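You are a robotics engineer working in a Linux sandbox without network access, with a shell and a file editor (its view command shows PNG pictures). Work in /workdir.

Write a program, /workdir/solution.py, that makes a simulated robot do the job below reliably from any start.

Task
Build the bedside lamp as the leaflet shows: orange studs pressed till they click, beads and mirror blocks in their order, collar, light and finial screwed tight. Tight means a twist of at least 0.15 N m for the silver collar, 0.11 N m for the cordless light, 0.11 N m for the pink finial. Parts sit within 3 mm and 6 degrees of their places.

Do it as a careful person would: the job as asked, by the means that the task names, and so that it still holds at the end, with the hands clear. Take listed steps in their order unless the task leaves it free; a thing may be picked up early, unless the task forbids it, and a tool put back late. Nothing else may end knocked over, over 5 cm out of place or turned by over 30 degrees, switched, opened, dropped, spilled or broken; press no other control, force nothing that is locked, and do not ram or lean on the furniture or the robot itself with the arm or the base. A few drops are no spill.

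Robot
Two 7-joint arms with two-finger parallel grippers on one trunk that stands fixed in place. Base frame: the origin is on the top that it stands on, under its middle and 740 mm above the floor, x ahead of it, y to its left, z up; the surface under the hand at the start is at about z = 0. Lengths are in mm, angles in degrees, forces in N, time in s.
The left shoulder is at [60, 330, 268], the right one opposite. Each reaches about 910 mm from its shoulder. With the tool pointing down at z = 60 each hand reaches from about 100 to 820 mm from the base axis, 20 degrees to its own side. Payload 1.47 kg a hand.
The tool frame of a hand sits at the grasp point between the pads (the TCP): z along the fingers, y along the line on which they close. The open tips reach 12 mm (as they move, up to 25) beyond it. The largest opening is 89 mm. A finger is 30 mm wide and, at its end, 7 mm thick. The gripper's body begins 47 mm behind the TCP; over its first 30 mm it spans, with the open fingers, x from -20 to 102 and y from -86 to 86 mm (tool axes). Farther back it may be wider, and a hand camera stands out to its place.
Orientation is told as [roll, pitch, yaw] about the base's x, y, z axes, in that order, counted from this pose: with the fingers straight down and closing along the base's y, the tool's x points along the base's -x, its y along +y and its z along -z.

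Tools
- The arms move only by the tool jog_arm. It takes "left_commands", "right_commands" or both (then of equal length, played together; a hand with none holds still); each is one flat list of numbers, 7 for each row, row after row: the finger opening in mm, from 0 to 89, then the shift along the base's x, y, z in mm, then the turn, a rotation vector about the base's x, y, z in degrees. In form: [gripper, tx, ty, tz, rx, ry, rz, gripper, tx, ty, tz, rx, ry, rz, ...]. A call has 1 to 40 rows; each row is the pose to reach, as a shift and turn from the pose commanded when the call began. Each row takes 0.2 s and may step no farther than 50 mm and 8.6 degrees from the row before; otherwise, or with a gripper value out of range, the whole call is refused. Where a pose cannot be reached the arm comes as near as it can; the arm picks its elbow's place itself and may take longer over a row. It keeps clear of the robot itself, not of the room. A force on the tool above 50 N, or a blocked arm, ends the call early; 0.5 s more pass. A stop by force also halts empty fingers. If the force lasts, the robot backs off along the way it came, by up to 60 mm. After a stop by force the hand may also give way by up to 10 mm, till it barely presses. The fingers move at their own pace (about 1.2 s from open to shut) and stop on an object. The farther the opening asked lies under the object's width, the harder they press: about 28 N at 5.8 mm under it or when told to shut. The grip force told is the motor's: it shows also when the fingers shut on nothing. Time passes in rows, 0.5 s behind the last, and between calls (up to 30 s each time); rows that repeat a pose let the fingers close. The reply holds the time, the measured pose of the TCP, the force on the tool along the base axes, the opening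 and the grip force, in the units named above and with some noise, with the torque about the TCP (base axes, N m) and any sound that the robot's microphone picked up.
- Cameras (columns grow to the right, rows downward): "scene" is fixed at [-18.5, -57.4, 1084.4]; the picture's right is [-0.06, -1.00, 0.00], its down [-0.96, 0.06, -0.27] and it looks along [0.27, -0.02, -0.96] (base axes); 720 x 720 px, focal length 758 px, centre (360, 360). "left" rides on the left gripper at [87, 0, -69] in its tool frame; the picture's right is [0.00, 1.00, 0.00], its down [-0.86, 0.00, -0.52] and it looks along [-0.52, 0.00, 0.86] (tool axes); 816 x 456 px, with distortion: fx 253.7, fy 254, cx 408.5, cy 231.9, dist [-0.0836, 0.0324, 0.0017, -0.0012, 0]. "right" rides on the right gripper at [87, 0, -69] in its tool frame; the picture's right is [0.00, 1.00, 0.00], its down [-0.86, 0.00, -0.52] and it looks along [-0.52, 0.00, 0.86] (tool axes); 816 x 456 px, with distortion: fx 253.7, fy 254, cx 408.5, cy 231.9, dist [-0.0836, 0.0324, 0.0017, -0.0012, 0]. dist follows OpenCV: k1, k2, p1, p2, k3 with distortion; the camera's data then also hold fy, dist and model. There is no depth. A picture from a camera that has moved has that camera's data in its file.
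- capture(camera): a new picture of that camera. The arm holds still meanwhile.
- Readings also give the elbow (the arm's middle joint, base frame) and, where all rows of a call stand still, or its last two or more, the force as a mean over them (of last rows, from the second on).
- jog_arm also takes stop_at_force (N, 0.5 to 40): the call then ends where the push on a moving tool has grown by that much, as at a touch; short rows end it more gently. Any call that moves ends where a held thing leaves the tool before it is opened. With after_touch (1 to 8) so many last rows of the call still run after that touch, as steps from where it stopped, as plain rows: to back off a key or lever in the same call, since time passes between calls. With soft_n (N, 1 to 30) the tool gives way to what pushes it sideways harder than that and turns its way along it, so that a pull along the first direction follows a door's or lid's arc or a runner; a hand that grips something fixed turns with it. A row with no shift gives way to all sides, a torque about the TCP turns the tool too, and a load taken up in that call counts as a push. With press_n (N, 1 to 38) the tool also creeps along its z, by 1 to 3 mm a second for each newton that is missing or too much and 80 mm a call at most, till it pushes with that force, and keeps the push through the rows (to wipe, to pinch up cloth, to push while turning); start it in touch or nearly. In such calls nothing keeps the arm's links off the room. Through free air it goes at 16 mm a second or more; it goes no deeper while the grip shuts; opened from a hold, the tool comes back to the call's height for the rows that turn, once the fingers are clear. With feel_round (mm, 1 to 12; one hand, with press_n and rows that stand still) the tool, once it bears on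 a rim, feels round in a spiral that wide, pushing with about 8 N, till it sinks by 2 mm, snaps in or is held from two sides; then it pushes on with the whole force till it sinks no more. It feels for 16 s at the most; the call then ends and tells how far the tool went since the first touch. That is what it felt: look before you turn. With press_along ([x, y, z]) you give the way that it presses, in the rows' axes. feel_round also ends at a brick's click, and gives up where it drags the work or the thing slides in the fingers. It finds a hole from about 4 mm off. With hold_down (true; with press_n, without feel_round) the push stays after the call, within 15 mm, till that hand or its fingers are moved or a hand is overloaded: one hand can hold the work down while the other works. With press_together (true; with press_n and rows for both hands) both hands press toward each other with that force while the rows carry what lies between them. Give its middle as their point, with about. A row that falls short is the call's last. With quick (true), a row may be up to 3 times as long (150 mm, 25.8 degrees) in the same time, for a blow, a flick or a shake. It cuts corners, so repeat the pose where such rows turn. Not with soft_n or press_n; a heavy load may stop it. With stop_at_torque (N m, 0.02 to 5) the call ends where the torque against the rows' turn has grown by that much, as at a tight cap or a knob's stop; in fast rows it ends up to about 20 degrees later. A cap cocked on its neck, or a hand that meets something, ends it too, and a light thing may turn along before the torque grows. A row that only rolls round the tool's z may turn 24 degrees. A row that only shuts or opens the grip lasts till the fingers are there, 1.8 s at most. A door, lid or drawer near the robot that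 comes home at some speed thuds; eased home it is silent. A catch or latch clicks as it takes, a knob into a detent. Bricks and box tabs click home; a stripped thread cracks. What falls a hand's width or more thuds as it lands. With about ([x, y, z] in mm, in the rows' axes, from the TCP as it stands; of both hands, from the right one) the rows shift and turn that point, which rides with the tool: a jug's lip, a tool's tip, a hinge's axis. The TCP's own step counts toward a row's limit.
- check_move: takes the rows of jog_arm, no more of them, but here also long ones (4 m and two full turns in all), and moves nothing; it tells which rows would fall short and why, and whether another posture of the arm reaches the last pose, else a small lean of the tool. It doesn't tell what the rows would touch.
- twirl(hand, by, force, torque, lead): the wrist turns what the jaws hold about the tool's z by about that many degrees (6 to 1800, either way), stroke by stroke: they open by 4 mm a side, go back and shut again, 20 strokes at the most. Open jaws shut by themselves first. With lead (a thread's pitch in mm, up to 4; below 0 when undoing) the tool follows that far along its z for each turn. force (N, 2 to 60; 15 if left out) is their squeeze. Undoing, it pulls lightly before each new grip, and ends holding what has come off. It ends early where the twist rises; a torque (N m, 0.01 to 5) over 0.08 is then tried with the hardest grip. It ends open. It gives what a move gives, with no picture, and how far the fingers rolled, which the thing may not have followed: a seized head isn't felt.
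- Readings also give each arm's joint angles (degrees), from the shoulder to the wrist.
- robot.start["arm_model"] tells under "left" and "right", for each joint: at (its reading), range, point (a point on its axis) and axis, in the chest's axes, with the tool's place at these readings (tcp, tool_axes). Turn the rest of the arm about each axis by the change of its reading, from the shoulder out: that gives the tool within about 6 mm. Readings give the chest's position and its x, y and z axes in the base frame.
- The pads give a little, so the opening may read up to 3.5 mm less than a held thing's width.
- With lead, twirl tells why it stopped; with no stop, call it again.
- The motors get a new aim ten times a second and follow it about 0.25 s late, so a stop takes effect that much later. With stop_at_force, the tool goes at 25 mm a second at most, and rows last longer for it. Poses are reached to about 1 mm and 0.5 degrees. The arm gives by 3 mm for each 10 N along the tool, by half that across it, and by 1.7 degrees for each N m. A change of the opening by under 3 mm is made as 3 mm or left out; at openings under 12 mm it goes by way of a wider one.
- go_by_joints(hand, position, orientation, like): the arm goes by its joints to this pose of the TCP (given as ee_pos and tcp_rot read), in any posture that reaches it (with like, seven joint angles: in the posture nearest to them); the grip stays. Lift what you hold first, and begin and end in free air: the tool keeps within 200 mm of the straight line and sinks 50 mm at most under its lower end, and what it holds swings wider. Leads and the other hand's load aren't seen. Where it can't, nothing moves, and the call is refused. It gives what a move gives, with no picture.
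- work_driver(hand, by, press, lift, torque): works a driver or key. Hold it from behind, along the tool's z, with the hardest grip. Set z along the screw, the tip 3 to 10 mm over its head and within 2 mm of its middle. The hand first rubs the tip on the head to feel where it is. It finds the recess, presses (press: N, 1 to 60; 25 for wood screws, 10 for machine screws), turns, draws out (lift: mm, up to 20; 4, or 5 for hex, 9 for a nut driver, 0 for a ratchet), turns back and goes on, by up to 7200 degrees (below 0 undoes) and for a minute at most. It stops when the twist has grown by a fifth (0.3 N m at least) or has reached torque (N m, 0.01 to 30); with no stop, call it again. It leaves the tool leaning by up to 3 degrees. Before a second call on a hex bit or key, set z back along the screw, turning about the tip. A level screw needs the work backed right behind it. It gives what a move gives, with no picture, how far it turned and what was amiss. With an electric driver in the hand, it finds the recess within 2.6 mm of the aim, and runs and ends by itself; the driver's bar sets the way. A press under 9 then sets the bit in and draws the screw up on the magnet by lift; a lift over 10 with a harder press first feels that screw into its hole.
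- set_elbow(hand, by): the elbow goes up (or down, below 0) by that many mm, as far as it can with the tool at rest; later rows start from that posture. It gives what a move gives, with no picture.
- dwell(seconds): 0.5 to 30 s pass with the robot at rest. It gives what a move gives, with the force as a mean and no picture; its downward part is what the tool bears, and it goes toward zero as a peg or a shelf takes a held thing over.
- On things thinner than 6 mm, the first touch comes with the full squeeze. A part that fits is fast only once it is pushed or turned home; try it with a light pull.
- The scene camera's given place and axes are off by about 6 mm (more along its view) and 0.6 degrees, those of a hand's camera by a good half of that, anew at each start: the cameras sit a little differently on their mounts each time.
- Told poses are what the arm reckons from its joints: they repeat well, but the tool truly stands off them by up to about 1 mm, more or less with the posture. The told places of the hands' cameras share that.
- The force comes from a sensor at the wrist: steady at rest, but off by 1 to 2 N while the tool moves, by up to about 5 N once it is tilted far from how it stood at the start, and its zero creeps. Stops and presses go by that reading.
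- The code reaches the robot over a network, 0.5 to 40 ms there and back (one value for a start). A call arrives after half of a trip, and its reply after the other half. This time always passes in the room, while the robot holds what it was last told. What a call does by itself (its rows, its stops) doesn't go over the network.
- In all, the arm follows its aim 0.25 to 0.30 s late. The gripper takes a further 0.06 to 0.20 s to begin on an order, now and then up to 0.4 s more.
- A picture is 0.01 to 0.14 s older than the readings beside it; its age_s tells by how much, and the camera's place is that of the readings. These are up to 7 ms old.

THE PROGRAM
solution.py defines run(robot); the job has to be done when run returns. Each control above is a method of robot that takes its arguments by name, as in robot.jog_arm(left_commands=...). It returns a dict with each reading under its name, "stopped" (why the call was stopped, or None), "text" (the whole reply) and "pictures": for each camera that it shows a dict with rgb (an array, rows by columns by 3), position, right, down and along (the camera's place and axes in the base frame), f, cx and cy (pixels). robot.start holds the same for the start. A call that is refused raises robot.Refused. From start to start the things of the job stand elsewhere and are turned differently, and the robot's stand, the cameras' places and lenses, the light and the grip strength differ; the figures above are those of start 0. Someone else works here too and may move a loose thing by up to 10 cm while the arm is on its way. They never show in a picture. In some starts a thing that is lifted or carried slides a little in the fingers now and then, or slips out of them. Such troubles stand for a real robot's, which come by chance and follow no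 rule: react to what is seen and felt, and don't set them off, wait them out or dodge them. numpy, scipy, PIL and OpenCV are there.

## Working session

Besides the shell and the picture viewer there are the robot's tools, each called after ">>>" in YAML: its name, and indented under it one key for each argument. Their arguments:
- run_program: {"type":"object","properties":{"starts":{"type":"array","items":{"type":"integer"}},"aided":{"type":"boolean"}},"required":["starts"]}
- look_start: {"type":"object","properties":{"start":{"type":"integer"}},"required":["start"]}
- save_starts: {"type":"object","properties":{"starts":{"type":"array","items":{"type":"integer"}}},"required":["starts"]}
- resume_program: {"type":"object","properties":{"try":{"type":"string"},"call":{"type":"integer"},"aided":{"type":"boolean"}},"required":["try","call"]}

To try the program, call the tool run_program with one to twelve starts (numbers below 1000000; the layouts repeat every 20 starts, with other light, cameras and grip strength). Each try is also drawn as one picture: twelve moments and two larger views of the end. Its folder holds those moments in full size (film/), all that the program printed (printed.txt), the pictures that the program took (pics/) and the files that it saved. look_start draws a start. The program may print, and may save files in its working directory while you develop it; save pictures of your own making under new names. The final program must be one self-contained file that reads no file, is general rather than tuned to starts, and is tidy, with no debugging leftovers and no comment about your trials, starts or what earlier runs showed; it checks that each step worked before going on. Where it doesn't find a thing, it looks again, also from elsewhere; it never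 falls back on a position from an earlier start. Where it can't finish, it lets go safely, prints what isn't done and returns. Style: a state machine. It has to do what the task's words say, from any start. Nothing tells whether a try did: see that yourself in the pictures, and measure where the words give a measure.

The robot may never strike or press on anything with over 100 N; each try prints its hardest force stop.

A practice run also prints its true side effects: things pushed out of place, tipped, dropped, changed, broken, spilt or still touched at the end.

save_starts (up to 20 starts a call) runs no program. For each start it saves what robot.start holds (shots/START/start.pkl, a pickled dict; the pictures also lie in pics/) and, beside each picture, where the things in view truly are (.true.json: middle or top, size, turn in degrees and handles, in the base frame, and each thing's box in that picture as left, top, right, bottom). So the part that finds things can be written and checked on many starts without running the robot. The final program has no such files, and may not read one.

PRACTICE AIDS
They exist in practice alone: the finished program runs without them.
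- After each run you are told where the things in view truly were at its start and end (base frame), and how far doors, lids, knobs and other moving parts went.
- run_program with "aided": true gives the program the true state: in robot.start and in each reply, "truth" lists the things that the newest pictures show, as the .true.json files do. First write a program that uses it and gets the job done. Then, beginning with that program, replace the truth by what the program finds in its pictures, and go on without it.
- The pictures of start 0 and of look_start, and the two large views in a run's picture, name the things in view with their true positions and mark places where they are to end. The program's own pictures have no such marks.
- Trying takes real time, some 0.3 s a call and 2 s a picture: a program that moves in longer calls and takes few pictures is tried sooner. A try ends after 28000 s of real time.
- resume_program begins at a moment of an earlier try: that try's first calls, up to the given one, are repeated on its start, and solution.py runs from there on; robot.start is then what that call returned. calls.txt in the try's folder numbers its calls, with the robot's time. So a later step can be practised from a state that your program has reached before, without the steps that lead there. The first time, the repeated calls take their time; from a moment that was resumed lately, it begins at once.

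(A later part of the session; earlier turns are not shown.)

>>> run_program:
  starts: [60,62,63,64,66,69,70,72,74,75,76,77]
  aided: true

```text
start 60: the program ran to its end; ended at 1889 s after 1269 calls; force stops 0; side effects: none; picture: runs/026_start60/film.png
truly, at the start (base frame, mm): lamp base middle [392.0, -53.0, 93.0], turned -45.0 degrees; black bead middle [271.0, 321.0, 17.0], turned -154.0 degrees; mirror block middle [439.0, 188.0, 24.0], turned -124.0 degrees; pink bead middle [218.0, -6.0, 17.0], turned 21.0 degrees; mirror block middle [324.0, 130.0, 24.0], turned 0.0 degrees; blue bead middle [183.0, -154.0, 13.0], turned -90.0 degrees; mirror block middle [390.0, 95.0, 24.0], turned 177.0 degrees; black bead middle [403.0, 266.0, 17.0], turned -40.0 degrees; lamp shade middle [391.0, -424.0, 51.0], turned -146.0 degrees; orange gem stud middle [282.0, -274.0, 19.0], turned 90.0 degrees; orange gem stud middle [173.0, 20.0, 9.0], turned 35.0 degrees; orange gem stud middle [296.0, 23.0, 19.0], turned -5.0 degrees; orange gem stud middle [358.0, -184.0, 19.0], turned -32.0 degrees; silver collar middle [217.0, -451.0, 22.0], turned 150.0 degrees; cordless light middle [472.0, -186.0, 31.0], turned 170.0 degrees; pink finial middle [369.0, 185.0, 21.0], turned -119.0 degrees
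truly, at the end (base frame, mm): lamp base middle [391.0, -53.0, 93.0], turned -45.0 degrees; black bead middle [391.0, -53.0, 161.0], turned 128.0 degrees; mirror block middle [391.0, -53.0, 128.0], turned -134.0 degrees; pink bead middle [392.0, -53.0, 79.0], turned -151.0 degrees; mirror block middle [392.0, -53.0, 100.0], turned -46.0 degrees; blue bead middle [391.0, -53.0, 148.0], turned 115.0 degrees; mirror block middle [391.0, -53.0, 59.0], turned 135.0 degrees; black bead middle [392.0, -53.0, 38.0], turned -65.0 degrees; lamp shade middle [391.0, -424.0, 51.0], turned -146.0 degrees; orange gem stud middle [442.0, -53.0, 41.0], turned 179.0 degrees; orange gem stud middle [392.0, -104.0, 41.0], turned 89.0 degrees; orange gem stud middle [391.0, -2.0, 41.0], turned -16.0 degrees; orange gem stud middle [341.0, -53.0, 41.0], turned -42.0 degrees; silver collar middle [217.0, -451.0, 22.0], turned 150.0 degrees; cordless light middle [472.0, -186.0, 31.0], turned 170.0 degrees; pink finial middle [369.0, 185.0, 21.0], turned -119.0 degrees
Step 4: the fingers did not close on the orange stud.
Step 7: the block under the pink bead stands askew.
Step 6: the mirror block stands askew.
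Step 6: the mirror block stands askew.
Step 6: the mirror block stands askew.
Step 9: the block under the blue bead stands askew.
Step 8: the mirror block stands askew.
Step 8: the mirror block stands askew.
Step 8: the mirror block stands askew.
Step 8: the mirror block is not on the lamp.
Step 9: the blue bead does not show in its place.
Step 10: the mirror block is not where it was.
Step 10: the mirror block is not where it was.
Step 10: the mirror block is nowhere to be seen.
Step 10: the mirror block does not show in its place.
Step 10: the mirror block is not where it was.
Step 10: the mirror block is not on the lamp.
Step 10: the mirror block is not where it was.
Step 10: the mirror block is not where it was.
Step 10: the mirror block is not where it was.
Step 10: the mirror block is nowhere to be seen.
The lamp is built.
real time 5494 pictures 230

start 62: the program ran to its end; ended at 2806 s after 2035 calls; force stops 0; side effects: none; picture: runs/026_start62/film.png
truly, at the start (base frame, mm): lamp base middle [395.0, -30.0, 93.0], turned 149.0 degrees; black bead middle [283.0, -61.0, 17.0], turned 131.0 degrees; mirror block middle [370.0, 259.0, 24.0], turned 45.0 degrees; pink bead middle [184.0, 260.0, 14.0], turned 76.0 degrees; mirror block middle [474.0, 298.0, 24.0], turned 40.0 degrees; blue bead middle [250.0, 15.0, 17.0], turned 93.0 degrees; mirror block middle [367.0, 114.0, 24.0], turned -60.0 degrees; black bead middle [308.0, 355.0, 17.0], turned 130.0 degrees; lamp shade middle [395.0, -285.0, 51.0], turned -90.0 degrees; orange gem stud middle [168.0, 82.0, 9.0], turned 119.0 degrees; orange gem stud middle [142.0, -22.0, 9.0], turned 107.0 degrees; orange gem stud middle [267.0, -309.0, 19.0], turned -55.0 degrees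; orange gem stud middle [497.0, -280.0, 19.0], turned 25.0 degrees; silver collar middle [365.0, -384.0, 22.0], turned -51.0 degrees; cordless light middle [376.0, -139.0, 31.0], turned 119.0 degrees; pink finial middle [495.0, 62.0, 21.0], turned -159.0 degrees
truly, at the end (base frame, mm): lamp base middle [395.0, -31.0, 93.0], turned 147.0 degrees; black bead middle [395.0, -31.0, 38.0], turned 113.0 degrees; mirror block middle [395.0, -31.0, 100.0], turned 57.0 degrees; pink bead middle [395.0, -31.0, 79.0], turned -154.0 degrees; mirror block middle [263.0, 92.0, 24.0], turned -65.0 degrees; blue bead middle [268.0, 95.0, 45.0], turned 31.0 degrees; mirror block middle [395.0, -31.0, 59.0], turned 147.0 degrees; black bead middle [308.0, 355.0, 17.0], turned 130.0 degrees; lamp shade middle [395.0, -285.0, 51.0], turned -90.0 degrees; orange gem stud middle [385.0, 19.0, 41.0], turned 61.0 degrees; orange gem stud middle [346.0, -42.0, 41.0], turned 109.0 degrees; orange gem stud middle [406.0, -80.0, 41.0], turned -125.0 degrees; orange gem stud middle [445.0, -20.0, 41.0], turned 20.0 degrees; silver collar middle [365.0, -384.0, 22.0], turned -51.0 degrees; cordless light middle [370.0, -143.0, 29.0], turned -151.0 degrees; pink finial middle [495.0, 62.0, 21.0], turned -159.0 degrees
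Step 3: the orange stud is not where it was.
Step 4: the orange stud has slid in the fingers.
Step 7: the block under the pink bead stands askew.
Step 9: the block under the blue bead stands askew.
Step 8: the mirror block stands askew.
Step 8: the mirror block is not on the lamp.
Step 8: the mirror block is not on the lamp.
Step 8: the mirror block is not where it was.
Step 8: the mirror block is not where it was.
Step 8: the mirror block is nowhere to be seen.
Step 8: the mirror block is not on the lamp.
Step 8: the mirror block is nowhere to be seen.
Step 8: the mirror block is not on the lamp.
Step 8: the mirror block is nowhere to be seen.
Step 9: the blue bead does not show in its place.
Step 9: the block under the blue bead stands askew.
Step 9: the blue bead is not where it was.
Step 9: the blue bead is nowhere to be seen.
Step 9: the blue bead does not show in its place.
Step 9: the blue bead is not on the lamp.
Step 9: the blue bead is nowhere to be seen.
Step 9: the blue bead is not on the lamp.
Step 9: the blue bead is nowhere to be seen.
Step 9: the blue bead is not on the lamp.
Step 9: the blue bead is nowhere to be seen.
Step 9: the blue bead is not on the lamp.
Step 9: the blue bead is nowhere to be seen.
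Step 9: the blue bead is not on the lamp.
Step 9: the blue bead is nowhere to be seen.
Step 9: the blue bead is not on the lamp.
Step 9: the blue bead is nowhere to be seen.
Not done: blue bead, mirror block, black bead, silver collar, cordless light, lamp shade, pink finial.
real time 8075 pictures 385

start 63: the program ran to its end; ended at 2907 s after 2018 calls; force stops 0; side effects: none; picture: runs/026_start63/film.png
truly, at the start (base frame, mm): lamp base middle [393.0, 17.0, 93.0], turned 12.0 degrees; black bead middle [55.0, 74.0, 7.0], turned 170.0 degrees; mirror block middle [407.0, 354.0, 24.0], turned -69.0 degrees; pink bead middle [201.0, 31.0, 17.0], turned -9.0 degrees; mirror block middle [493.0, 190.0, 24.0], turned 60.0 degrees; blue bead middle [218.0, 112.0, 17.0], turned 67.0 degrees; mirror block middle [310.0, 156.0, 24.0], turned 99.0 degrees; black bead middle [458.0, 275.0, 17.0], turned 116.0 degrees; lamp shade middle [242.0, -359.0, 51.0], turned -8.0 degrees; orange gem stud middle [161.0, -256.0, 9.0], turned 12.0 degrees; orange gem stud middle [241.0, -71.0, 19.0], turned 75.0 degrees; orange gem stud middle [168.0, -116.0, 8.0], turned -59.0 degrees; orange gem stud middle [412.0, -152.0, 19.0], turned -91.0 degrees; silver collar middle [375.0, -110.0, 22.0], turned 81.0 degrees; cordless light middle [472.0, -124.0, 31.0], turned 70.0 degrees; pink finial middle [485.0, -14.0, 21.0], turned 136.0 degrees
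truly, at the end (base frame, mm): 
Step 1: the orange stud is not where it was.
Step 7: the block under the pink bead stands askew.
Step 9: the block under the blue bead stands askew.
Step 8: the mirror block is not on the lamp.
Step 8: the mirror block stands askew.
Step 9: the blue bead does not show in its place.
Step 10: the mirror block is not where it was.
Step 10: the mirror block is not where it was.
Step 10: the mirror block is not where it was.
Step 10: the mirror block is not where it was.
Step 10: the mirror block is not where it was.
Step 10: the mirror block is not where it was.
Step 10: the mirror block is not where it was.
Step 10: the mirror block is not where it was.
Step 10: the mirror block is not where it was.
Step 10: the mirror block is not where it was.
Step 10: the mirror block is nowhere to be seen.
Step 11: the black bead slipped out of the fingers.
Step 11: the black bead is not where it was.
Step 11: the black bead is not where it was.
Step 11: the black bead is not where it was.
Not done: black bead, silver collar, cordless light, lamp shade, pink finial.
real time 8013 pictures 394

start 64: the program ran to its end; ended at 1481 s after 985 calls; force stops 0; side effects: none; picture: runs/026_start64/film.png
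truly, at the start (base frame, mm): lamp base middle [317.0, -78.0, 93.0], turned 167.0 degrees; black bead middle [238.0, 43.0, 17.0], turned -131.0 degrees; mirror block middle [362.0, 113.0, 24.0], turned -27.0 degrees; pink bead middle [98.0, -77.0, 7.0], turned -10.0 degrees; mirror block middle [312.0, 22.0, 24.0], turned 38.0 degrees; blue bead middle [92.0, 127.0, 7.0], turned 54.0 degrees; mirror block middle [438.0, -125.0, 24.0], turned -108.0 degrees; black bead middle [423.0, -37.0, 17.0], turned 29.0 degrees; lamp shade middle [369.0, -432.0, 51.0], turned -140.0 degrees; orange gem stud middle [122.0, -137.0, 9.0], turned 13.0 degrees; orange gem stud middle [142.0, -11.0, 19.0], turned 24.0 degrees; orange gem stud middle [163.0, -109.0, 19.0], turned 37.0 degrees; orange gem stud middle [372.0, -277.0, 19.0], turned 34.0 degrees; silver collar middle [370.0, -186.0, 22.0], turned -133.0 degrees; cordless light middle [429.0, -193.0, 31.0], turned 7.0 degrees; pink finial middle [344.0, 219.0, 21.0], turned -153.0 degrees
truly, at the end (base frame, mm): lamp base middle [321.0, -78.0, 93.0], turned 164.0 degrees; black bead middle [238.0, 43.0, 17.0], turned -131.0 degrees; mirror block middle [321.0, -78.0, 115.0], turned 167.0 degrees; pink bead middle [273.0, 113.0, 17.0], turned 78.0 degrees; mirror block middle [321.0, -78.0, 59.0], turned 14.0 degrees; blue bead middle [92.0, 127.0, 7.0], turned 54.0 degrees; mirror block middle [321.0, -78.0, 87.0], turned 170.0 degrees; black bead middle [321.0, -77.0, 38.0], turned 17.0 degrees; lamp shade middle [369.0, -432.0, 51.0], turned -140.0 degrees; orange gem stud middle [346.0, -122.0, 41.0], turned 76.0 degrees; orange gem stud middle [297.0, -33.0, 41.0], turned -58.0 degrees; orange gem stud middle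 [277.0, -102.0, 41.0], turned 96.0 degrees; orange gem stud middle [366.0, -53.0, 41.0], turned 89.0 degrees; silver collar middle [370.0, -186.0, 22.0], turned -133.0 degrees; cordless light middle [429.0, -193.0, 31.0], turned 7.0 degrees; pink finial middle [344.0, 219.0, 21.0], turned -153.0 degrees
Step 7: the pink bead is not where it was.
Step 7: the block under the pink bead stands askew.
Step 6: the mirror block stands askew.
Step 6: the mirror block is not on the lamp.
Step 6: the mirror block is not on the lamp.
Step 6: the mirror block is not on the lamp.
Step 6: the mirror block is nowhere to be seen.
Step 6: the right hand did not get through.
Step 6: the mirror block is not on the lamp.
Step 6: the mirror block is not where it was.
Step 6: the mirror block is not where it was.
Step 6: the mirror block is not where it was.
Step 6: the mirror block is not where it was.
Step 6: the mirror block is nowhere to be seen.
Step 6: the mirror block is not on the lamp.
Step 6: the mirror block is not where it was.
Step 6: the mirror block is not where it was.
Not done: mirror block, pink bead, mirror block, blue bead, mirror block, black bead, silver collar, cordless light, lamp shade, pink finial.
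real time 4428 pictures 185

start 66: the program ran to its end; ended at 2257 s after 1610 calls; force stops 0; side effects: none; picture: runs/026_start66/film.png
truly, at the start (base frame, mm): lamp base middle [265.0, -105.0, 93.0], turned -90.0 degrees; black bead middle [217.0, 2.0, 17.0], turned -147.0 degrees; mirror block middle [367.0, 30.0, 24.0], turned 14.0 degrees; pink bead middle [95.0, -174.0, 7.0], turned -8.0 degrees; mirror block middle [381.0, -104.0, 24.0], turned 152.0 degrees; blue bead middle [87.0, -14.0, 7.0], turned 148.0 degrees; mirror block middle [395.0, -173.0, 24.0], turned -177.0 degrees; black bead middle [351.0, 179.0, 17.0], turned 157.0 degrees; lamp shade middle [345.0, -385.0, 51.0], turned -90.0 degrees; orange gem stud middle [229.0, -383.0, 19.0], turned -24.0 degrees; orange gem stud middle [250.0, -343.0, 19.0], turned 101.0 degrees; orange gem stud middle [149.0, -267.0, 19.0], turned -6.0 degrees; orange gem stud middle [172.0, -453.0, 19.0], turned 6.0 degrees; silver collar middle [267.0, -480.0, 22.0], turned 143.0 degrees; cordless light middle [309.0, -261.0, 31.0], turned 14.0 degrees; pink finial middle [318.0, -184.0, 21.0], turned -149.0 degrees
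truly, at the end (base frame, mm): lamp base middle [263.0, -103.0, 93.0], turned -90.0 degrees; black bead middle [263.0, -104.0, 38.0], turned 157.0 degrees; mirror block middle [263.0, -104.0, 141.0], turned 62.0 degrees; pink bead middle [263.0, -103.0, 79.0], turned -144.0 degrees; mirror block middle [262.0, -103.0, 59.0], turned -180.0 degrees; blue bead middle [263.0, -103.0, 120.0], turned -131.0 degrees; mirror block middle [263.0, -103.0, 100.0], turned -180.0 degrees; black bead middle [337.0, 143.0, 17.0], turned 109.0 degrees; lamp shade middle [345.0, -385.0, 51.0], turned -90.0 degrees; orange gem stud middle [227.0, -139.0, 41.0], turned -97.0 degrees; orange gem stud middle [227.0, -67.0, 41.0], turned -4.0 degrees; orange gem stud middle [299.0, -67.0, 41.0], turned -3.0 degrees; orange gem stud middle [299.0, -139.0, 41.0], turned -38.0 degrees; silver collar middle [267.0, -480.0, 22.0], turned 143.0 degrees; cordless light middle [309.0, -261.0, 31.0], turned 14.0 degrees; pink finial middle [318.0, -184.0, 21.0], turned -149.0 degrees
Step 7: the block under the pink bead stands askew.
Step 9: the block under the blue bead stands askew.
Step 11: the block under the black bead stands askew.
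Step 10: the mirror block stands askew.
Step 10: the mirror block is not on the lamp.
Step 10: the mirror block is not where it was.
Step 10: the mirror block is not where it was.
Step 10: the mirror block is not where it was.
Step 10: the mirror block is not where it was.
Step 10: the mirror block is nowhere to be seen.
Step 10: the mirror block is not on the lamp.
Step 10: the mirror block is not where it was.
Step 10: the mirror block is not where it was.
Step 10: the mirror block is not where it was.
Step 10: the mirror block is not where it was.
Step 10: the mirror block is not where it was.
Step 10: the mirror block is not where it was.
Step 10: the mirror block is not where it was.
Not done: mirror block, black bead, silver collar, cordless light, lamp shade, pink finial.
real time 5896 pictures 323

start 69: the program ran to its end; ended at 1730 s after 1233 calls; force stops 0; side effects: none; picture: runs/026_start69/film.png
truly, at the start (base frame, mm): lamp base middle [310.0, -77.0, 93.0], turned -90.0 degrees; black bead middle [200.0, -141.0, 17.0], turned 142.0 degrees; mirror block middle [385.0, 165.0, 24.0], turned -58.0 degrees; pink bead middle [193.0, 1.0, 17.0], turned 158.0 degrees; mirror block middle [393.0, 43.0, 24.0], turned -118.0 degrees; blue bead middle [246.0, 289.0, 17.0], turned 132.0 degrees; mirror block middle [338.0, 7.0, 24.0], turned 36.0 degrees; black bead middle [447.0, 112.0, 17.0], turned 150.0 degrees; lamp shade middle [390.0, -452.0, 51.0], turned 55.0 degrees; orange gem stud middle [242.0, 27.0, 19.0], turned 143.0 degrees; orange gem stud middle [298.0, -156.0, 19.0], turned -48.0 degrees; orange gem stud middle [171.0, -297.0, 9.0], turned -157.0 degrees; orange gem stud middle [447.0, -322.0, 19.0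], turned -62.0 degrees; silver collar middle [371.0, -224.0, 22.0], turned 171.0 degrees; cordless light middle [448.0, -190.0, 31.0], turned 49.0 degrees; pink finial middle [440.0, -137.0, 21.0], turned -176.0 degrees
truly, at the end (base frame, mm): lamp base middle [311.0, -78.0, 93.0], turned -90.0 degrees; black bead middle [311.0, -78.0, 38.0], turned 154.0 degrees; mirror block middle [311.0, -78.0, 128.0], turned 92.0 degrees; pink bead middle [310.0, -78.0, 79.0], turned 127.0 degrees; mirror block middle [310.0, -78.0, 100.0], turned 49.0 degrees; blue bead middle [261.0, 81.0, 17.0], turned -82.0 degrees; mirror block middle [310.0, -78.0, 59.0], turned -83.0 degrees; black bead middle [447.0, 112.0, 17.0], turned 150.0 degrees; lamp shade middle [390.0, -452.0, 51.0], turned 55.0 degrees; orange gem stud middle [347.0, -42.0, 41.0], turned 169.0 degrees; orange gem stud middle [275.0, -42.0, 41.0], turned 26.0 degrees; orange gem stud middle [274.0, -114.0, 41.0], turned -52.0 degrees; orange gem stud middle [346.0, -114.0, 41.0], turned 17.0 degrees; silver collar middle [371.0, -224.0, 22.0], turned 171.0 degrees; cordless light middle [448.0, -190.0, 31.0], turned 49.0 degrees; pink finial middle [440.0, -137.0, 21.0], turned -176.0 degrees
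Step 9: the block under the blue bead stands askew.
Step 8: the mirror block is not on the lamp.
Step 8: the mirror block is not on the lamp.
Step 8: the mirror block is not where it was.
Step 8: the mirror block is not where it was.
Step 8: the mirror block is nowhere to be seen.
Step 8: the mirror block is not on the lamp.
Step 8: the mirror block is nowhere to be seen.
Step 8: the mirror block is not on the lamp.
Step 8: the mirror block is nowhere to be seen.
Step 8: the mirror block is not on the lamp.
Step 8: the mirror block is nowhere to be seen.
Step 8: the mirror block is not on the lamp.
Step 8: the mirror block is nowhere to be seen.
Step 8: the mirror block is not on the lamp.
Step 8: the mirror block is not where it was.
Not done: mirror block, blue bead, mirror block, black bead, silver collar, cordless light, lamp shade, pink finial.
real time 4989 pictures 239

start 70: the program ran to its end; ended at 1660 s after 1133 calls; force stops 0; side effects: none; picture: runs/026_start70/film.png
truly, at the start (base frame, mm): lamp base middle [269.0, 36.0, 93.0], turned -109.0 degrees; mirror block middle [384.0, -117.0, 24.0], turned -16.0 degrees; pink bead middle [2.0, 209.0, 7.0], turned 97.0 degrees; mirror block middle [272.0, 298.0, 24.0], turned 64.0 degrees; blue bead middle [86.0, 29.0, 7.0], turned 71.0 degrees; mirror block middle [293.0, 202.0, 24.0], turned 42.0 degrees; black bead middle [348.0, 141.0, 17.0], turned -112.0 degrees; lamp shade middle [321.0, -299.0, 51.0], turned 87.0 degrees; orange gem stud middle [230.0, -260.0, 19.0], turned -147.0 degrees; orange gem stud middle [128.0, -166.0, 9.0], turned 104.0 degrees; orange gem stud middle [115.0, -128.0, 9.0], turned 97.0 degrees; orange gem stud middle [271.0, -446.0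, 19.0], turned -25.0 degrees; silver collar middle [282.0, -399.0, 22.0], turned 39.0 degrees; cordless light middle [348.0, -180.0, 31.0], turned 160.0 degrees; pink finial middle [339.0, 275.0, 21.0], turned 26.0 degrees; leaflet middle [577.0, -55.0, 133.0], turned -90.0 degrees
truly, at the end (base frame, mm): lamp base middle [267.0, 37.0, 93.0], turned -110.0 degrees; black bead middle [267.0, 37.0, 38.0], turned 110.0 degrees; mirror block middle [266.0, 37.0, 87.0], turned -19.0 degrees; pink bead middle [338.0, 194.0, 17.0], turned 129.0 degrees; mirror block middle [266.0, 36.0, 115.0], turned -98.0 degrees; blue bead middle [86.0, 29.0, 7.0], turned 71.0 degrees; mirror block middle [266.0, 37.0, 59.0], turned 45.0 degrees; black bead middle [429.0, 148.0, 17.0], turned -140.0 degrees; lamp shade middle [321.0, -299.0, 51.0], turned 87.0 degrees; orange gem stud middle [288.0, -9.0, 41.0], turned -141.0 degrees; orange gem stud middle [220.0, 15.0, 41.0], turned 163.0 degrees; orange gem stud middle [245.0, 83.0, 41.0], turned -164.0 degrees; orange gem stud middle [313.0, 58.0, 41.0], turned 164.0 degrees; silver collar middle [282.0, -399.0, 22.0], turned 39.0 degrees; cordless light middle [351.0, -172.0, 29.0], turned 72.0 degrees; pink finial middle [339.0, 275.0, 21.0], turned 26.0 degrees
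Step 5: the black bead is not where it was.
Step 7: the block under the pink bead stands askew.
Step 6: the mirror block is not on the lamp.
Step 6: the mirror block is not on the lamp.
Step 6: the mirror block is not on the lamp.
Step 6: the mirror block is not where it was.
Step 6: the mirror block is not where it was.
Step 6: the mirror block is not where it was.
Step 6: the mirror block is not where it was.
Step 6: the mirror block is not where it was.
Step 6: the mirror block is not where it was.
Step 6: the mirror block is not where it was.
Step 6: the mirror block is not where it was.
Step 6: the mirror block is not where it was.
Step 6: the mirror block is not where it was.
Step 6: the mirror block is not where it was.
Step 6: the mirror block is not where it was.
Not done: mirror block, pink bead, mirror block, blue bead, mirror block, black bead, silver collar, cordless light, lamp shade, pink finial.
real time 4891 pictures 219

start 72: the program ran to its end; ended at 1829 s after 1198 calls; force stops 0; side effects: none; picture: runs/026_start72/film.png
truly, at the start (base frame, mm): lamp base middle [440.0, 136.0, 93.0], turned 11.0 degrees; black bead middle [270.0, -88.0, 17.0], turned 161.0 degrees; mirror block middle [406.0, -136.0, 24.0], turned 169.0 degrees; pink bead middle [229.0, 280.0, 17.0], turned -145.0 degrees; mirror block middle [317.0, 76.0, 24.0], turned 106.0 degrees; blue bead middle [235.0, 162.0, 17.0], turned 11.0 degrees; mirror block middle [480.0, -49.0, 24.0], turned 122.0 degrees; black bead middle [340.0, 224.0, 17.0], turned -11.0 degrees; lamp shade middle [435.0, -458.0, 51.0], turned -16.0 degrees; orange gem stud middle [146.0, 59.0, 8.0], turned -135.0 degrees; orange gem stud middle [189.0, -80.0, 19.0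], turned 99.0 degrees; orange gem stud middle [308.0, -227.0, 19.0], turned -7.0 degrees; orange gem stud middle [319.0, -345.0, 19.0], turned -4.0 degrees; silver collar middle [393.0, -210.0, 22.0], turned 90.0 degrees; cordless light middle [399.0, -284.0, 31.0], turned 0.0 degrees; pink finial middle [319.0, -5.0, 21.0], turned 139.0 degrees
truly, at the end (base frame, mm): lamp base middle [446.0, 128.0, 93.0], turned 0.0 degrees; black bead middle [270.0, -88.0, 17.0], turned 161.0 degrees; mirror block middle [446.0, 128.0, 128.0], turned -132.0 degrees; pink bead middle [446.0, 128.0, 79.0], turned -153.0 degrees; mirror block middle [446.0, 129.0, 59.0], turned 176.0 degrees; blue bead middle [263.0, 94.0, 17.0], turned -132.0 degrees; mirror block middle [446.0, 128.0, 100.0], turned 38.0 degrees; black bead middle [446.0, 128.0, 38.0], turned 0.0 degrees; lamp shade middle [435.0, -458.0, 51.0], turned -16.0 degrees; orange gem stud middle [411.0, 164.0, 41.0], turned -118.0 degrees; orange gem stud middle [483.0, 164.0, 41.0], turned 68.0 degrees; orange gem stud middle [410.0, 92.0, 41.0], turned 74.0 degrees; orange gem stud middle [482.0, 92.0, 41.0], turned 97.0 degrees; silver collar middle [393.0, -210.0, 22.0], turned 90.0 degrees; cordless light middle [402.0, -277.0, 29.0], turned 73.0 degrees; pink finial middle [448.0, -60.0, 21.0], turned -161.0 degrees
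Step 7: the block under the pink bead stands askew.
Step 6: the mirror block stands askew.
Step 9: the block under the blue bead stands askew.
Step 8: the mirror block is not on the lamp.
Step 8: the mirror block did not slide on.
Step 8: the mirror block is not on the lamp.
Step 8: the mirror block is nowhere to be seen.
Step 8: the mirror block is not on the lamp.
Step 8: the mirror block is not where it was.
Step 8: the mirror block is not where it was.
Step 8: the mirror block is not where it was.
Step 8: the mirror block is not where it was.
Step 8: the mirror block is not where it was.
Step 8: the mirror block is not where it was.
Step 8: the mirror block is not where it was.
Step 8: the mirror block is not where it was.
Step 8: the mirror block is not where it was.
Step 8: the left hand did not get through.
Not done: mirror block, blue bead, mirror block, black bead, silver collar, cordless light, lamp shade, pink finial.
real time 5743 pictures 219

start 74: the program ran to its end; ended at 1758 s after 1106 calls; force stops 0; side effects: none; picture: runs/026_start74/film.png
truly, at the start (base frame, mm): lamp base middle [423.0, 99.0, 93.0], turned 156.0 degrees; black bead middle [304.0, 13.0, 17.0], turned -21.0 degrees; mirror block middle [370.0, 451.0, 24.0], turned 79.0 degrees; pink bead middle [300.0, 170.0, 17.0], turned -101.0 degrees; mirror block middle [315.0, 448.0, 24.0], turned -106.0 degrees; blue bead middle [236.0, 466.0, 17.0], turned 21.0 degrees; mirror block middle [346.0, 269.0, 24.0], turned -121.0 degrees; black bead middle [425.0, 415.0, 17.0], turned 168.0 degrees; lamp shade middle [436.0, -206.0, 51.0], turned 177.0 degrees; orange gem stud middle [176.0, 99.0, 9.0], turned -103.0 degrees; orange gem stud middle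 [217.0, 57.0, 19.0], turned -173.0 degrees; orange gem stud middle [200.0, -3.0, 19.0], turned -80.0 degrees; orange gem stud middle [289.0, -304.0, 19.0], turned 163.0 degrees; silver collar middle [337.0, -73.0, 22.0], turned 154.0 degrees; cordless light middle [484.0, -30.0, 31.0], turned -88.0 degrees; pink finial middle [493.0, 297.0, 21.0], turned -141.0 degrees
truly, at the end (base frame, mm): lamp base middle [423.0, 95.0, 93.0], turned 151.0 degrees; black bead middle [423.0, 95.0, 38.0], turned -30.0 degrees; mirror block middle [423.0, 95.0, 87.0], turned 53.0 degrees; pink bead middle [423.0, 95.0, 107.0], turned 35.0 degrees; mirror block middle [423.0, 95.0, 128.0], turned 63.0 degrees; blue bead middle [236.0, 466.0, 17.0], turned 21.0 degrees; mirror block middle [423.0, 95.0, 59.0], turned -123.0 degrees; black bead middle [425.0, 415.0, 17.0], turned 168.0 degrees; lamp shade middle [436.0, -206.0, 51.0], turned 177.0 degrees; orange gem stud middle [374.0, 81.0, 41.0], turned -65.0 degrees; orange gem stud middle [408.0, 144.0, 41.0], turned -162.0 degrees; orange gem stud middle [437.0, 46.0, 41.0], turned -65.0 degrees; orange gem stud middle [472.0, 109.0, 41.0], turned 107.0 degrees; silver collar middle [337.0, -73.0, 22.0], turned 154.0 degrees; cordless light middle [259.0, 18.0, 47.0], turned -7.0 degrees; pink finial middle [493.0, 297.0, 21.0], turned -141.0 degrees
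Step 7: the block under the pink bead stands askew.
Step 6: the mirror block stands askew.
Step 6: the mirror block is not on the lamp.
Step 6: the mirror block stands askew.
Step 7: the pink bead does not show in its place.
Step 8: the mirror block is not where it was.
Step 8: the mirror block is not where it was.
Step 8: the mirror block is not on the lamp.
Step 8: the mirror block is nowhere to be seen.
Step 8: the mirror block does not show in its place.
Step 8: the mirror block is not where it was.
Step 8: the mirror block is not on the lamp.
Step 8: the mirror block is not where it was.
Step 8: the mirror block is not where it was.
Step 8: the mirror block is not where it was.
Step 8: the mirror block is not where it was.
Step 8: the mirror block is not where it was.
Step 8: the left hand did not get through.
Step 8: the left hand did not get through.
Step 8: the mirror block is not where it was.
Not done: mirror block, blue bead, mirror block, black bead, silver collar, cordless light, lamp shade, pink finial.
real time 5892 pictures 187

start 75: the program ran to its end; ended at 1293 s after 833 calls; force stops 0; side effects: none; picture: runs/026_start75/film.png
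truly, at the start (base frame, mm): lamp base middle [428.0, -118.0, 93.0], turned 123.0 degrees; black bead middle [293.0, 26.0, 17.0], turned 109.0 degrees; mirror block middle [401.0, 102.0, 24.0], turned -129.0 degrees; pink bead middle [199.0, -80.0, 17.0], turned 144.0 degrees; mirror block middle [406.0, 183.0, 24.0], turned 14.0 degrees; blue bead middle [183.0, -19.0, 13.0], turned -22.0 degrees; mirror block middle [402.0, 7.0, 24.0], turned 27.0 degrees; black bead middle [459.0, 81.0, 17.0], turned -169.0 degrees; lamp shade middle [370.0, -420.0, 51.0], turned -4.0 degrees; orange gem stud middle [280.0, -48.0, 19.0], turned -134.0 degrees; orange gem stud middle [179.0, -128.0, 9.0], turned -156.0 degrees; orange gem stud middle [258.0, -329.0, 19.0], turned -23.0 degrees; orange gem stud middle [272.0, -514.0, 19.0], turned 140.0 degrees; silver collar middle [317.0, -282.0, 22.0], turned -75.0 degrees; cordless light middle [466.0, -251.0, 31.0], turned -151.0 degrees; pink finial middle [485.0, -3.0, 21.0], turned 79.0 degrees
truly, at the end (base frame, mm): lamp base middle [428.0, -119.0, 93.0], turned 122.0 degrees; black bead middle [428.0, -119.0, 161.0], turned 177.0 degrees; mirror block middle [427.0, -120.0, 100.0], turned 122.0 degrees; pink bead middle [428.0, -120.0, 79.0], turned 86.0 degrees; mirror block middle [427.0, -120.0, 141.0], turned -62.0 degrees; blue bead middle [428.0, -120.0, 120.0], turned 20.0 degrees; mirror block middle [428.0, -119.0, 59.0], turned 122.0 degrees; black bead middle [428.0, -120.0, 38.0], turned 157.0 degrees; lamp shade middle [370.0, -420.0, 51.0], turned -4.0 degrees; orange gem stud middle [439.0, -69.0, 41.0], turned 129.0 degrees; orange gem stud middle [378.0, -108.0, 41.0], turned 178.0 degrees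; orange gem stud middle [416.0, -169.0, 41.0], turned 178.0 degrees; orange gem stud middle [477.0, -131.0, 41.0], turned 24.0 degrees; silver collar middle [317.0, -282.0, 22.0], turned -75.0 degrees; cordless light middle [466.0, -251.0, 31.0], turned -151.0 degrees; pink finial middle [485.0, -3.0, 21.0], turned 79.0 degrees
Step 3: the orange stud has slid in the fingers.
Step 7: the block under the pink bead stands askew.
Step 9: the block under the blue bead stands askew.
Step 11: the block under the black bead stands askew.
Step 10: the mirror block stands askew.
The lamp is built.
real time 3895 pictures 147

start 76: the program ran to its end; ended at 1784 s after 1203 calls; force stops 0; side effects: none; picture: runs/026_start76/film.png
truly, at the start (base frame, mm): lamp base middle [398.0, 130.0, 93.0], turned 112.0 degrees; black bead middle [281.0, 258.0, 17.0], turned -78.0 degrees; mirror block middle [478.0, 279.0, 24.0], turned 179.0 degrees; pink bead middle [278.0, 139.0, 17.0], turned 151.0 degrees; mirror block middle [384.0, 448.0, 24.0], turned 142.0 degrees; blue bead middle [180.0, 267.0, 12.0], turned 152.0 degrees; mirror block middle [445.0, 403.0, 24.0], turned 149.0 degrees; black bead middle [371.0, 250.0, 17.0], turned 130.0 degrees; lamp shade middle [342.0, -260.0, 51.0], turned -173.0 degrees; orange gem stud middle [165.0, -192.0, 9.0], turned -28.0 degrees; orange gem stud middle [191.0, -1.0, 19.0], turned -23.0 degrees; orange gem stud middle [214.0, -143.0, 19.0], turned 76.0 degrees; orange gem stud middle [250.0, -320.0, 19.0], turned -2.0 degrees; silver collar middle [397.0, 11.0, 22.0], turned -118.0 degrees; cordless light middle [367.0, -143.0, 31.0], turned -111.0 degrees; pink finial middle [315.0, 443.0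, 21.0], turned 108.0 degrees
truly, at the end (base frame, mm): lamp base middle [398.0, 128.0, 93.0], turned 111.0 degrees; black bead middle [281.0, 258.0, 17.0], turned -78.0 degrees; mirror block middle [397.0, 127.0, 59.0], turned -159.0 degrees; pink bead middle [398.0, 127.0, 135.0], turned -51.0 degrees; mirror block middle [398.0, 127.0, 115.0], turned 111.0 degrees; blue bead middle [180.0, 268.0, 12.0], turned 152.0 degrees; mirror block middle [398.0, 127.0, 87.0], turned 111.0 degrees; black bead middle [398.0, 127.0, 38.0], turned 87.0 degrees; lamp shade middle [401.0, 300.0, 51.0], turned -114.0 degrees; orange gem stud middle [377.0, 81.0, 41.0], turned -53.0 degrees; orange gem stud middle [419.0, 174.0, 41.0], turned -75.0 degrees; orange gem stud middle [351.0, 149.0, 41.0], turned 101.0 degrees; orange gem stud middle [444.0, 107.0, 41.0], turned -79.0 degrees; silver collar middle [397.0, 11.0, 22.0], turned -118.0 degrees; cordless light middle [359.0, -141.0, 29.0], turned 167.0 degrees; pink finial middle [315.0, 443.0, 21.0], turned 108.0 degrees
Step 7: the block under the pink bead stands askew.
Step 6: the mirror block stands askew.
Step 6: the mirror block stands askew.
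Step 6: the mirror block is not on the lamp.
Step 6: the mirror block is not on the lamp.
Step 7: the pink bead does not show in its place.
Step 8: the mirror block is not where it was.
Step 8: the mirror block is not where it was.
Step 8: the mirror block is not where it was.
Step 8: the left hand did not get through.
Step 8: the left hand did not get through.
Step 8: the mirror block is not where it was.
Step 8: the mirror block is not where it was.
Step 8: the mirror block is not where it was.
Step 8: the mirror block is not where it was.
Step 8: the mirror block is not where it was.
Step 8: the mirror block is not where it was.
Step 8: the mirror block is not where it was.
Step 8: the mirror block is not where it was.
Step 8: the mirror block is not where it was.
Step 8: the mirror block is nowhere to be seen.
Not done: mirror block, blue bead, mirror block, black bead, silver collar, cordless light, lamp shade, pink finial.
real time 5375 pictures 215

start 77: the program ran to its end; ended at 1695 s after 1085 calls; force stops 0; side effects: none; picture: runs/026_start77/film.png
truly, at the start (base frame, mm): lamp base middle [438.0, 51.0, 93.0], turned 109.0 degrees; black bead middle [254.0, 236.0, 17.0], turned 30.0 degrees; mirror block middle [331.0, 97.0, 24.0], turned 29.0 degrees; pink bead middle [240.0, 354.0, 17.0], turned 40.0 degrees; mirror block middle [475.0, 162.0, 24.0], turned -135.0 degrees; blue bead middle [178.0, 212.0, 14.0], turned 58.0 degrees; mirror block middle [427.0, 302.0, 24.0], turned -34.0 degrees; black bead middle [354.0, 162.0, 17.0], turned 62.0 degrees; lamp shade middle [335.0, -373.0, 51.0], turned -74.0 degrees; orange gem stud middle [154.0, 128.0, 9.0], turned -14.0 degrees; orange gem stud middle [195.0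, -224.0, 19.0], turned -122.0 degrees; orange gem stud middle [175.0, -154.0, 9.0], turned 166.0 degrees; orange gem stud middle [350.0, -101.0, 19.0], turned -128.0 degrees; silver collar middle [493.0, -231.0, 22.0], turned 159.0 degrees; cordless light middle [338.0, -172.0, 31.0], turned -31.0 degrees; pink finial middle [345.0, 301.0, 21.0], turned -2.0 degrees
truly, at the end (base frame, mm): lamp base middle [440.0, 50.0, 93.0], turned 107.0 degrees; black bead middle [254.0, 236.0, 17.0], turned 30.0 degrees; mirror block middle [441.0, 50.0, 100.0], turned 64.0 degrees; pink bead middle [440.0, 50.0, 79.0], turned 168.0 degrees; mirror block middle [440.0, 50.0, 59.0], turned 16.0 degrees; blue bead middle [260.0, 14.0, 17.0], turned -94.0 degrees; mirror block middle [441.0, 50.0, 128.0], turned 177.0 degrees; black bead middle [441.0, 50.0, 38.0], turned 79.0 degrees; lamp shade middle [335.0, -373.0, 51.0], turned -74.0 degrees; orange gem stud middle [395.0, 74.0, 41.0], turned -142.0 degrees; orange gem stud middle [485.0, 26.0, 41.0], turned -64.0 degrees; orange gem stud middle [416.0, 5.0, 41.0], turned 142.0 degrees; orange gem stud middle [464.0, 95.0, 41.0], turned 100.0 degrees; silver collar middle [493.0, -231.0, 22.0], turned 159.0 degrees; cordless light middle [344.0, -166.0, 29.0], turned 49.0 degrees; pink finial middle [345.0, 301.0, 21.0], turned -2.0 degrees
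Step 2: the orange stud is not where it was.
Step 7: the block under the pink bead stands askew.
Step 7: the right hand did not get through.
Step 6: the mirror block stands askew.
Step 6: the mirror block stands askew.
Step 9: the block under the blue bead stands askew.
Step 8: the mirror block is not on the lamp.
Step 8: the mirror block does not show in its place.
Step 8: the mirror block is not where it was.
Step 8: the mirror block is not on the lamp.
Step 8: the mirror block is not where it was.
Step 8: the fingers did not close on the mirror block.
Step 8: the mirror block is not where it was.
Step 8: the mirror block is not where it was.
Step 8: the mirror block is not where it was.
Step 8: the mirror block is not where it was.
Step 8: the mirror block is not where it was.
Step 8: the mirror block is not where it was.
Step 8: the mirror block is not where it was.
Step 8: the mirror block is not where it was.
Step 8: the mirror block is not where it was.
Not done: mirror block, blue bead, mirror block, black bead, silver collar, cordless light, lamp shade, pink finial.
real time 4666 pictures 187
```

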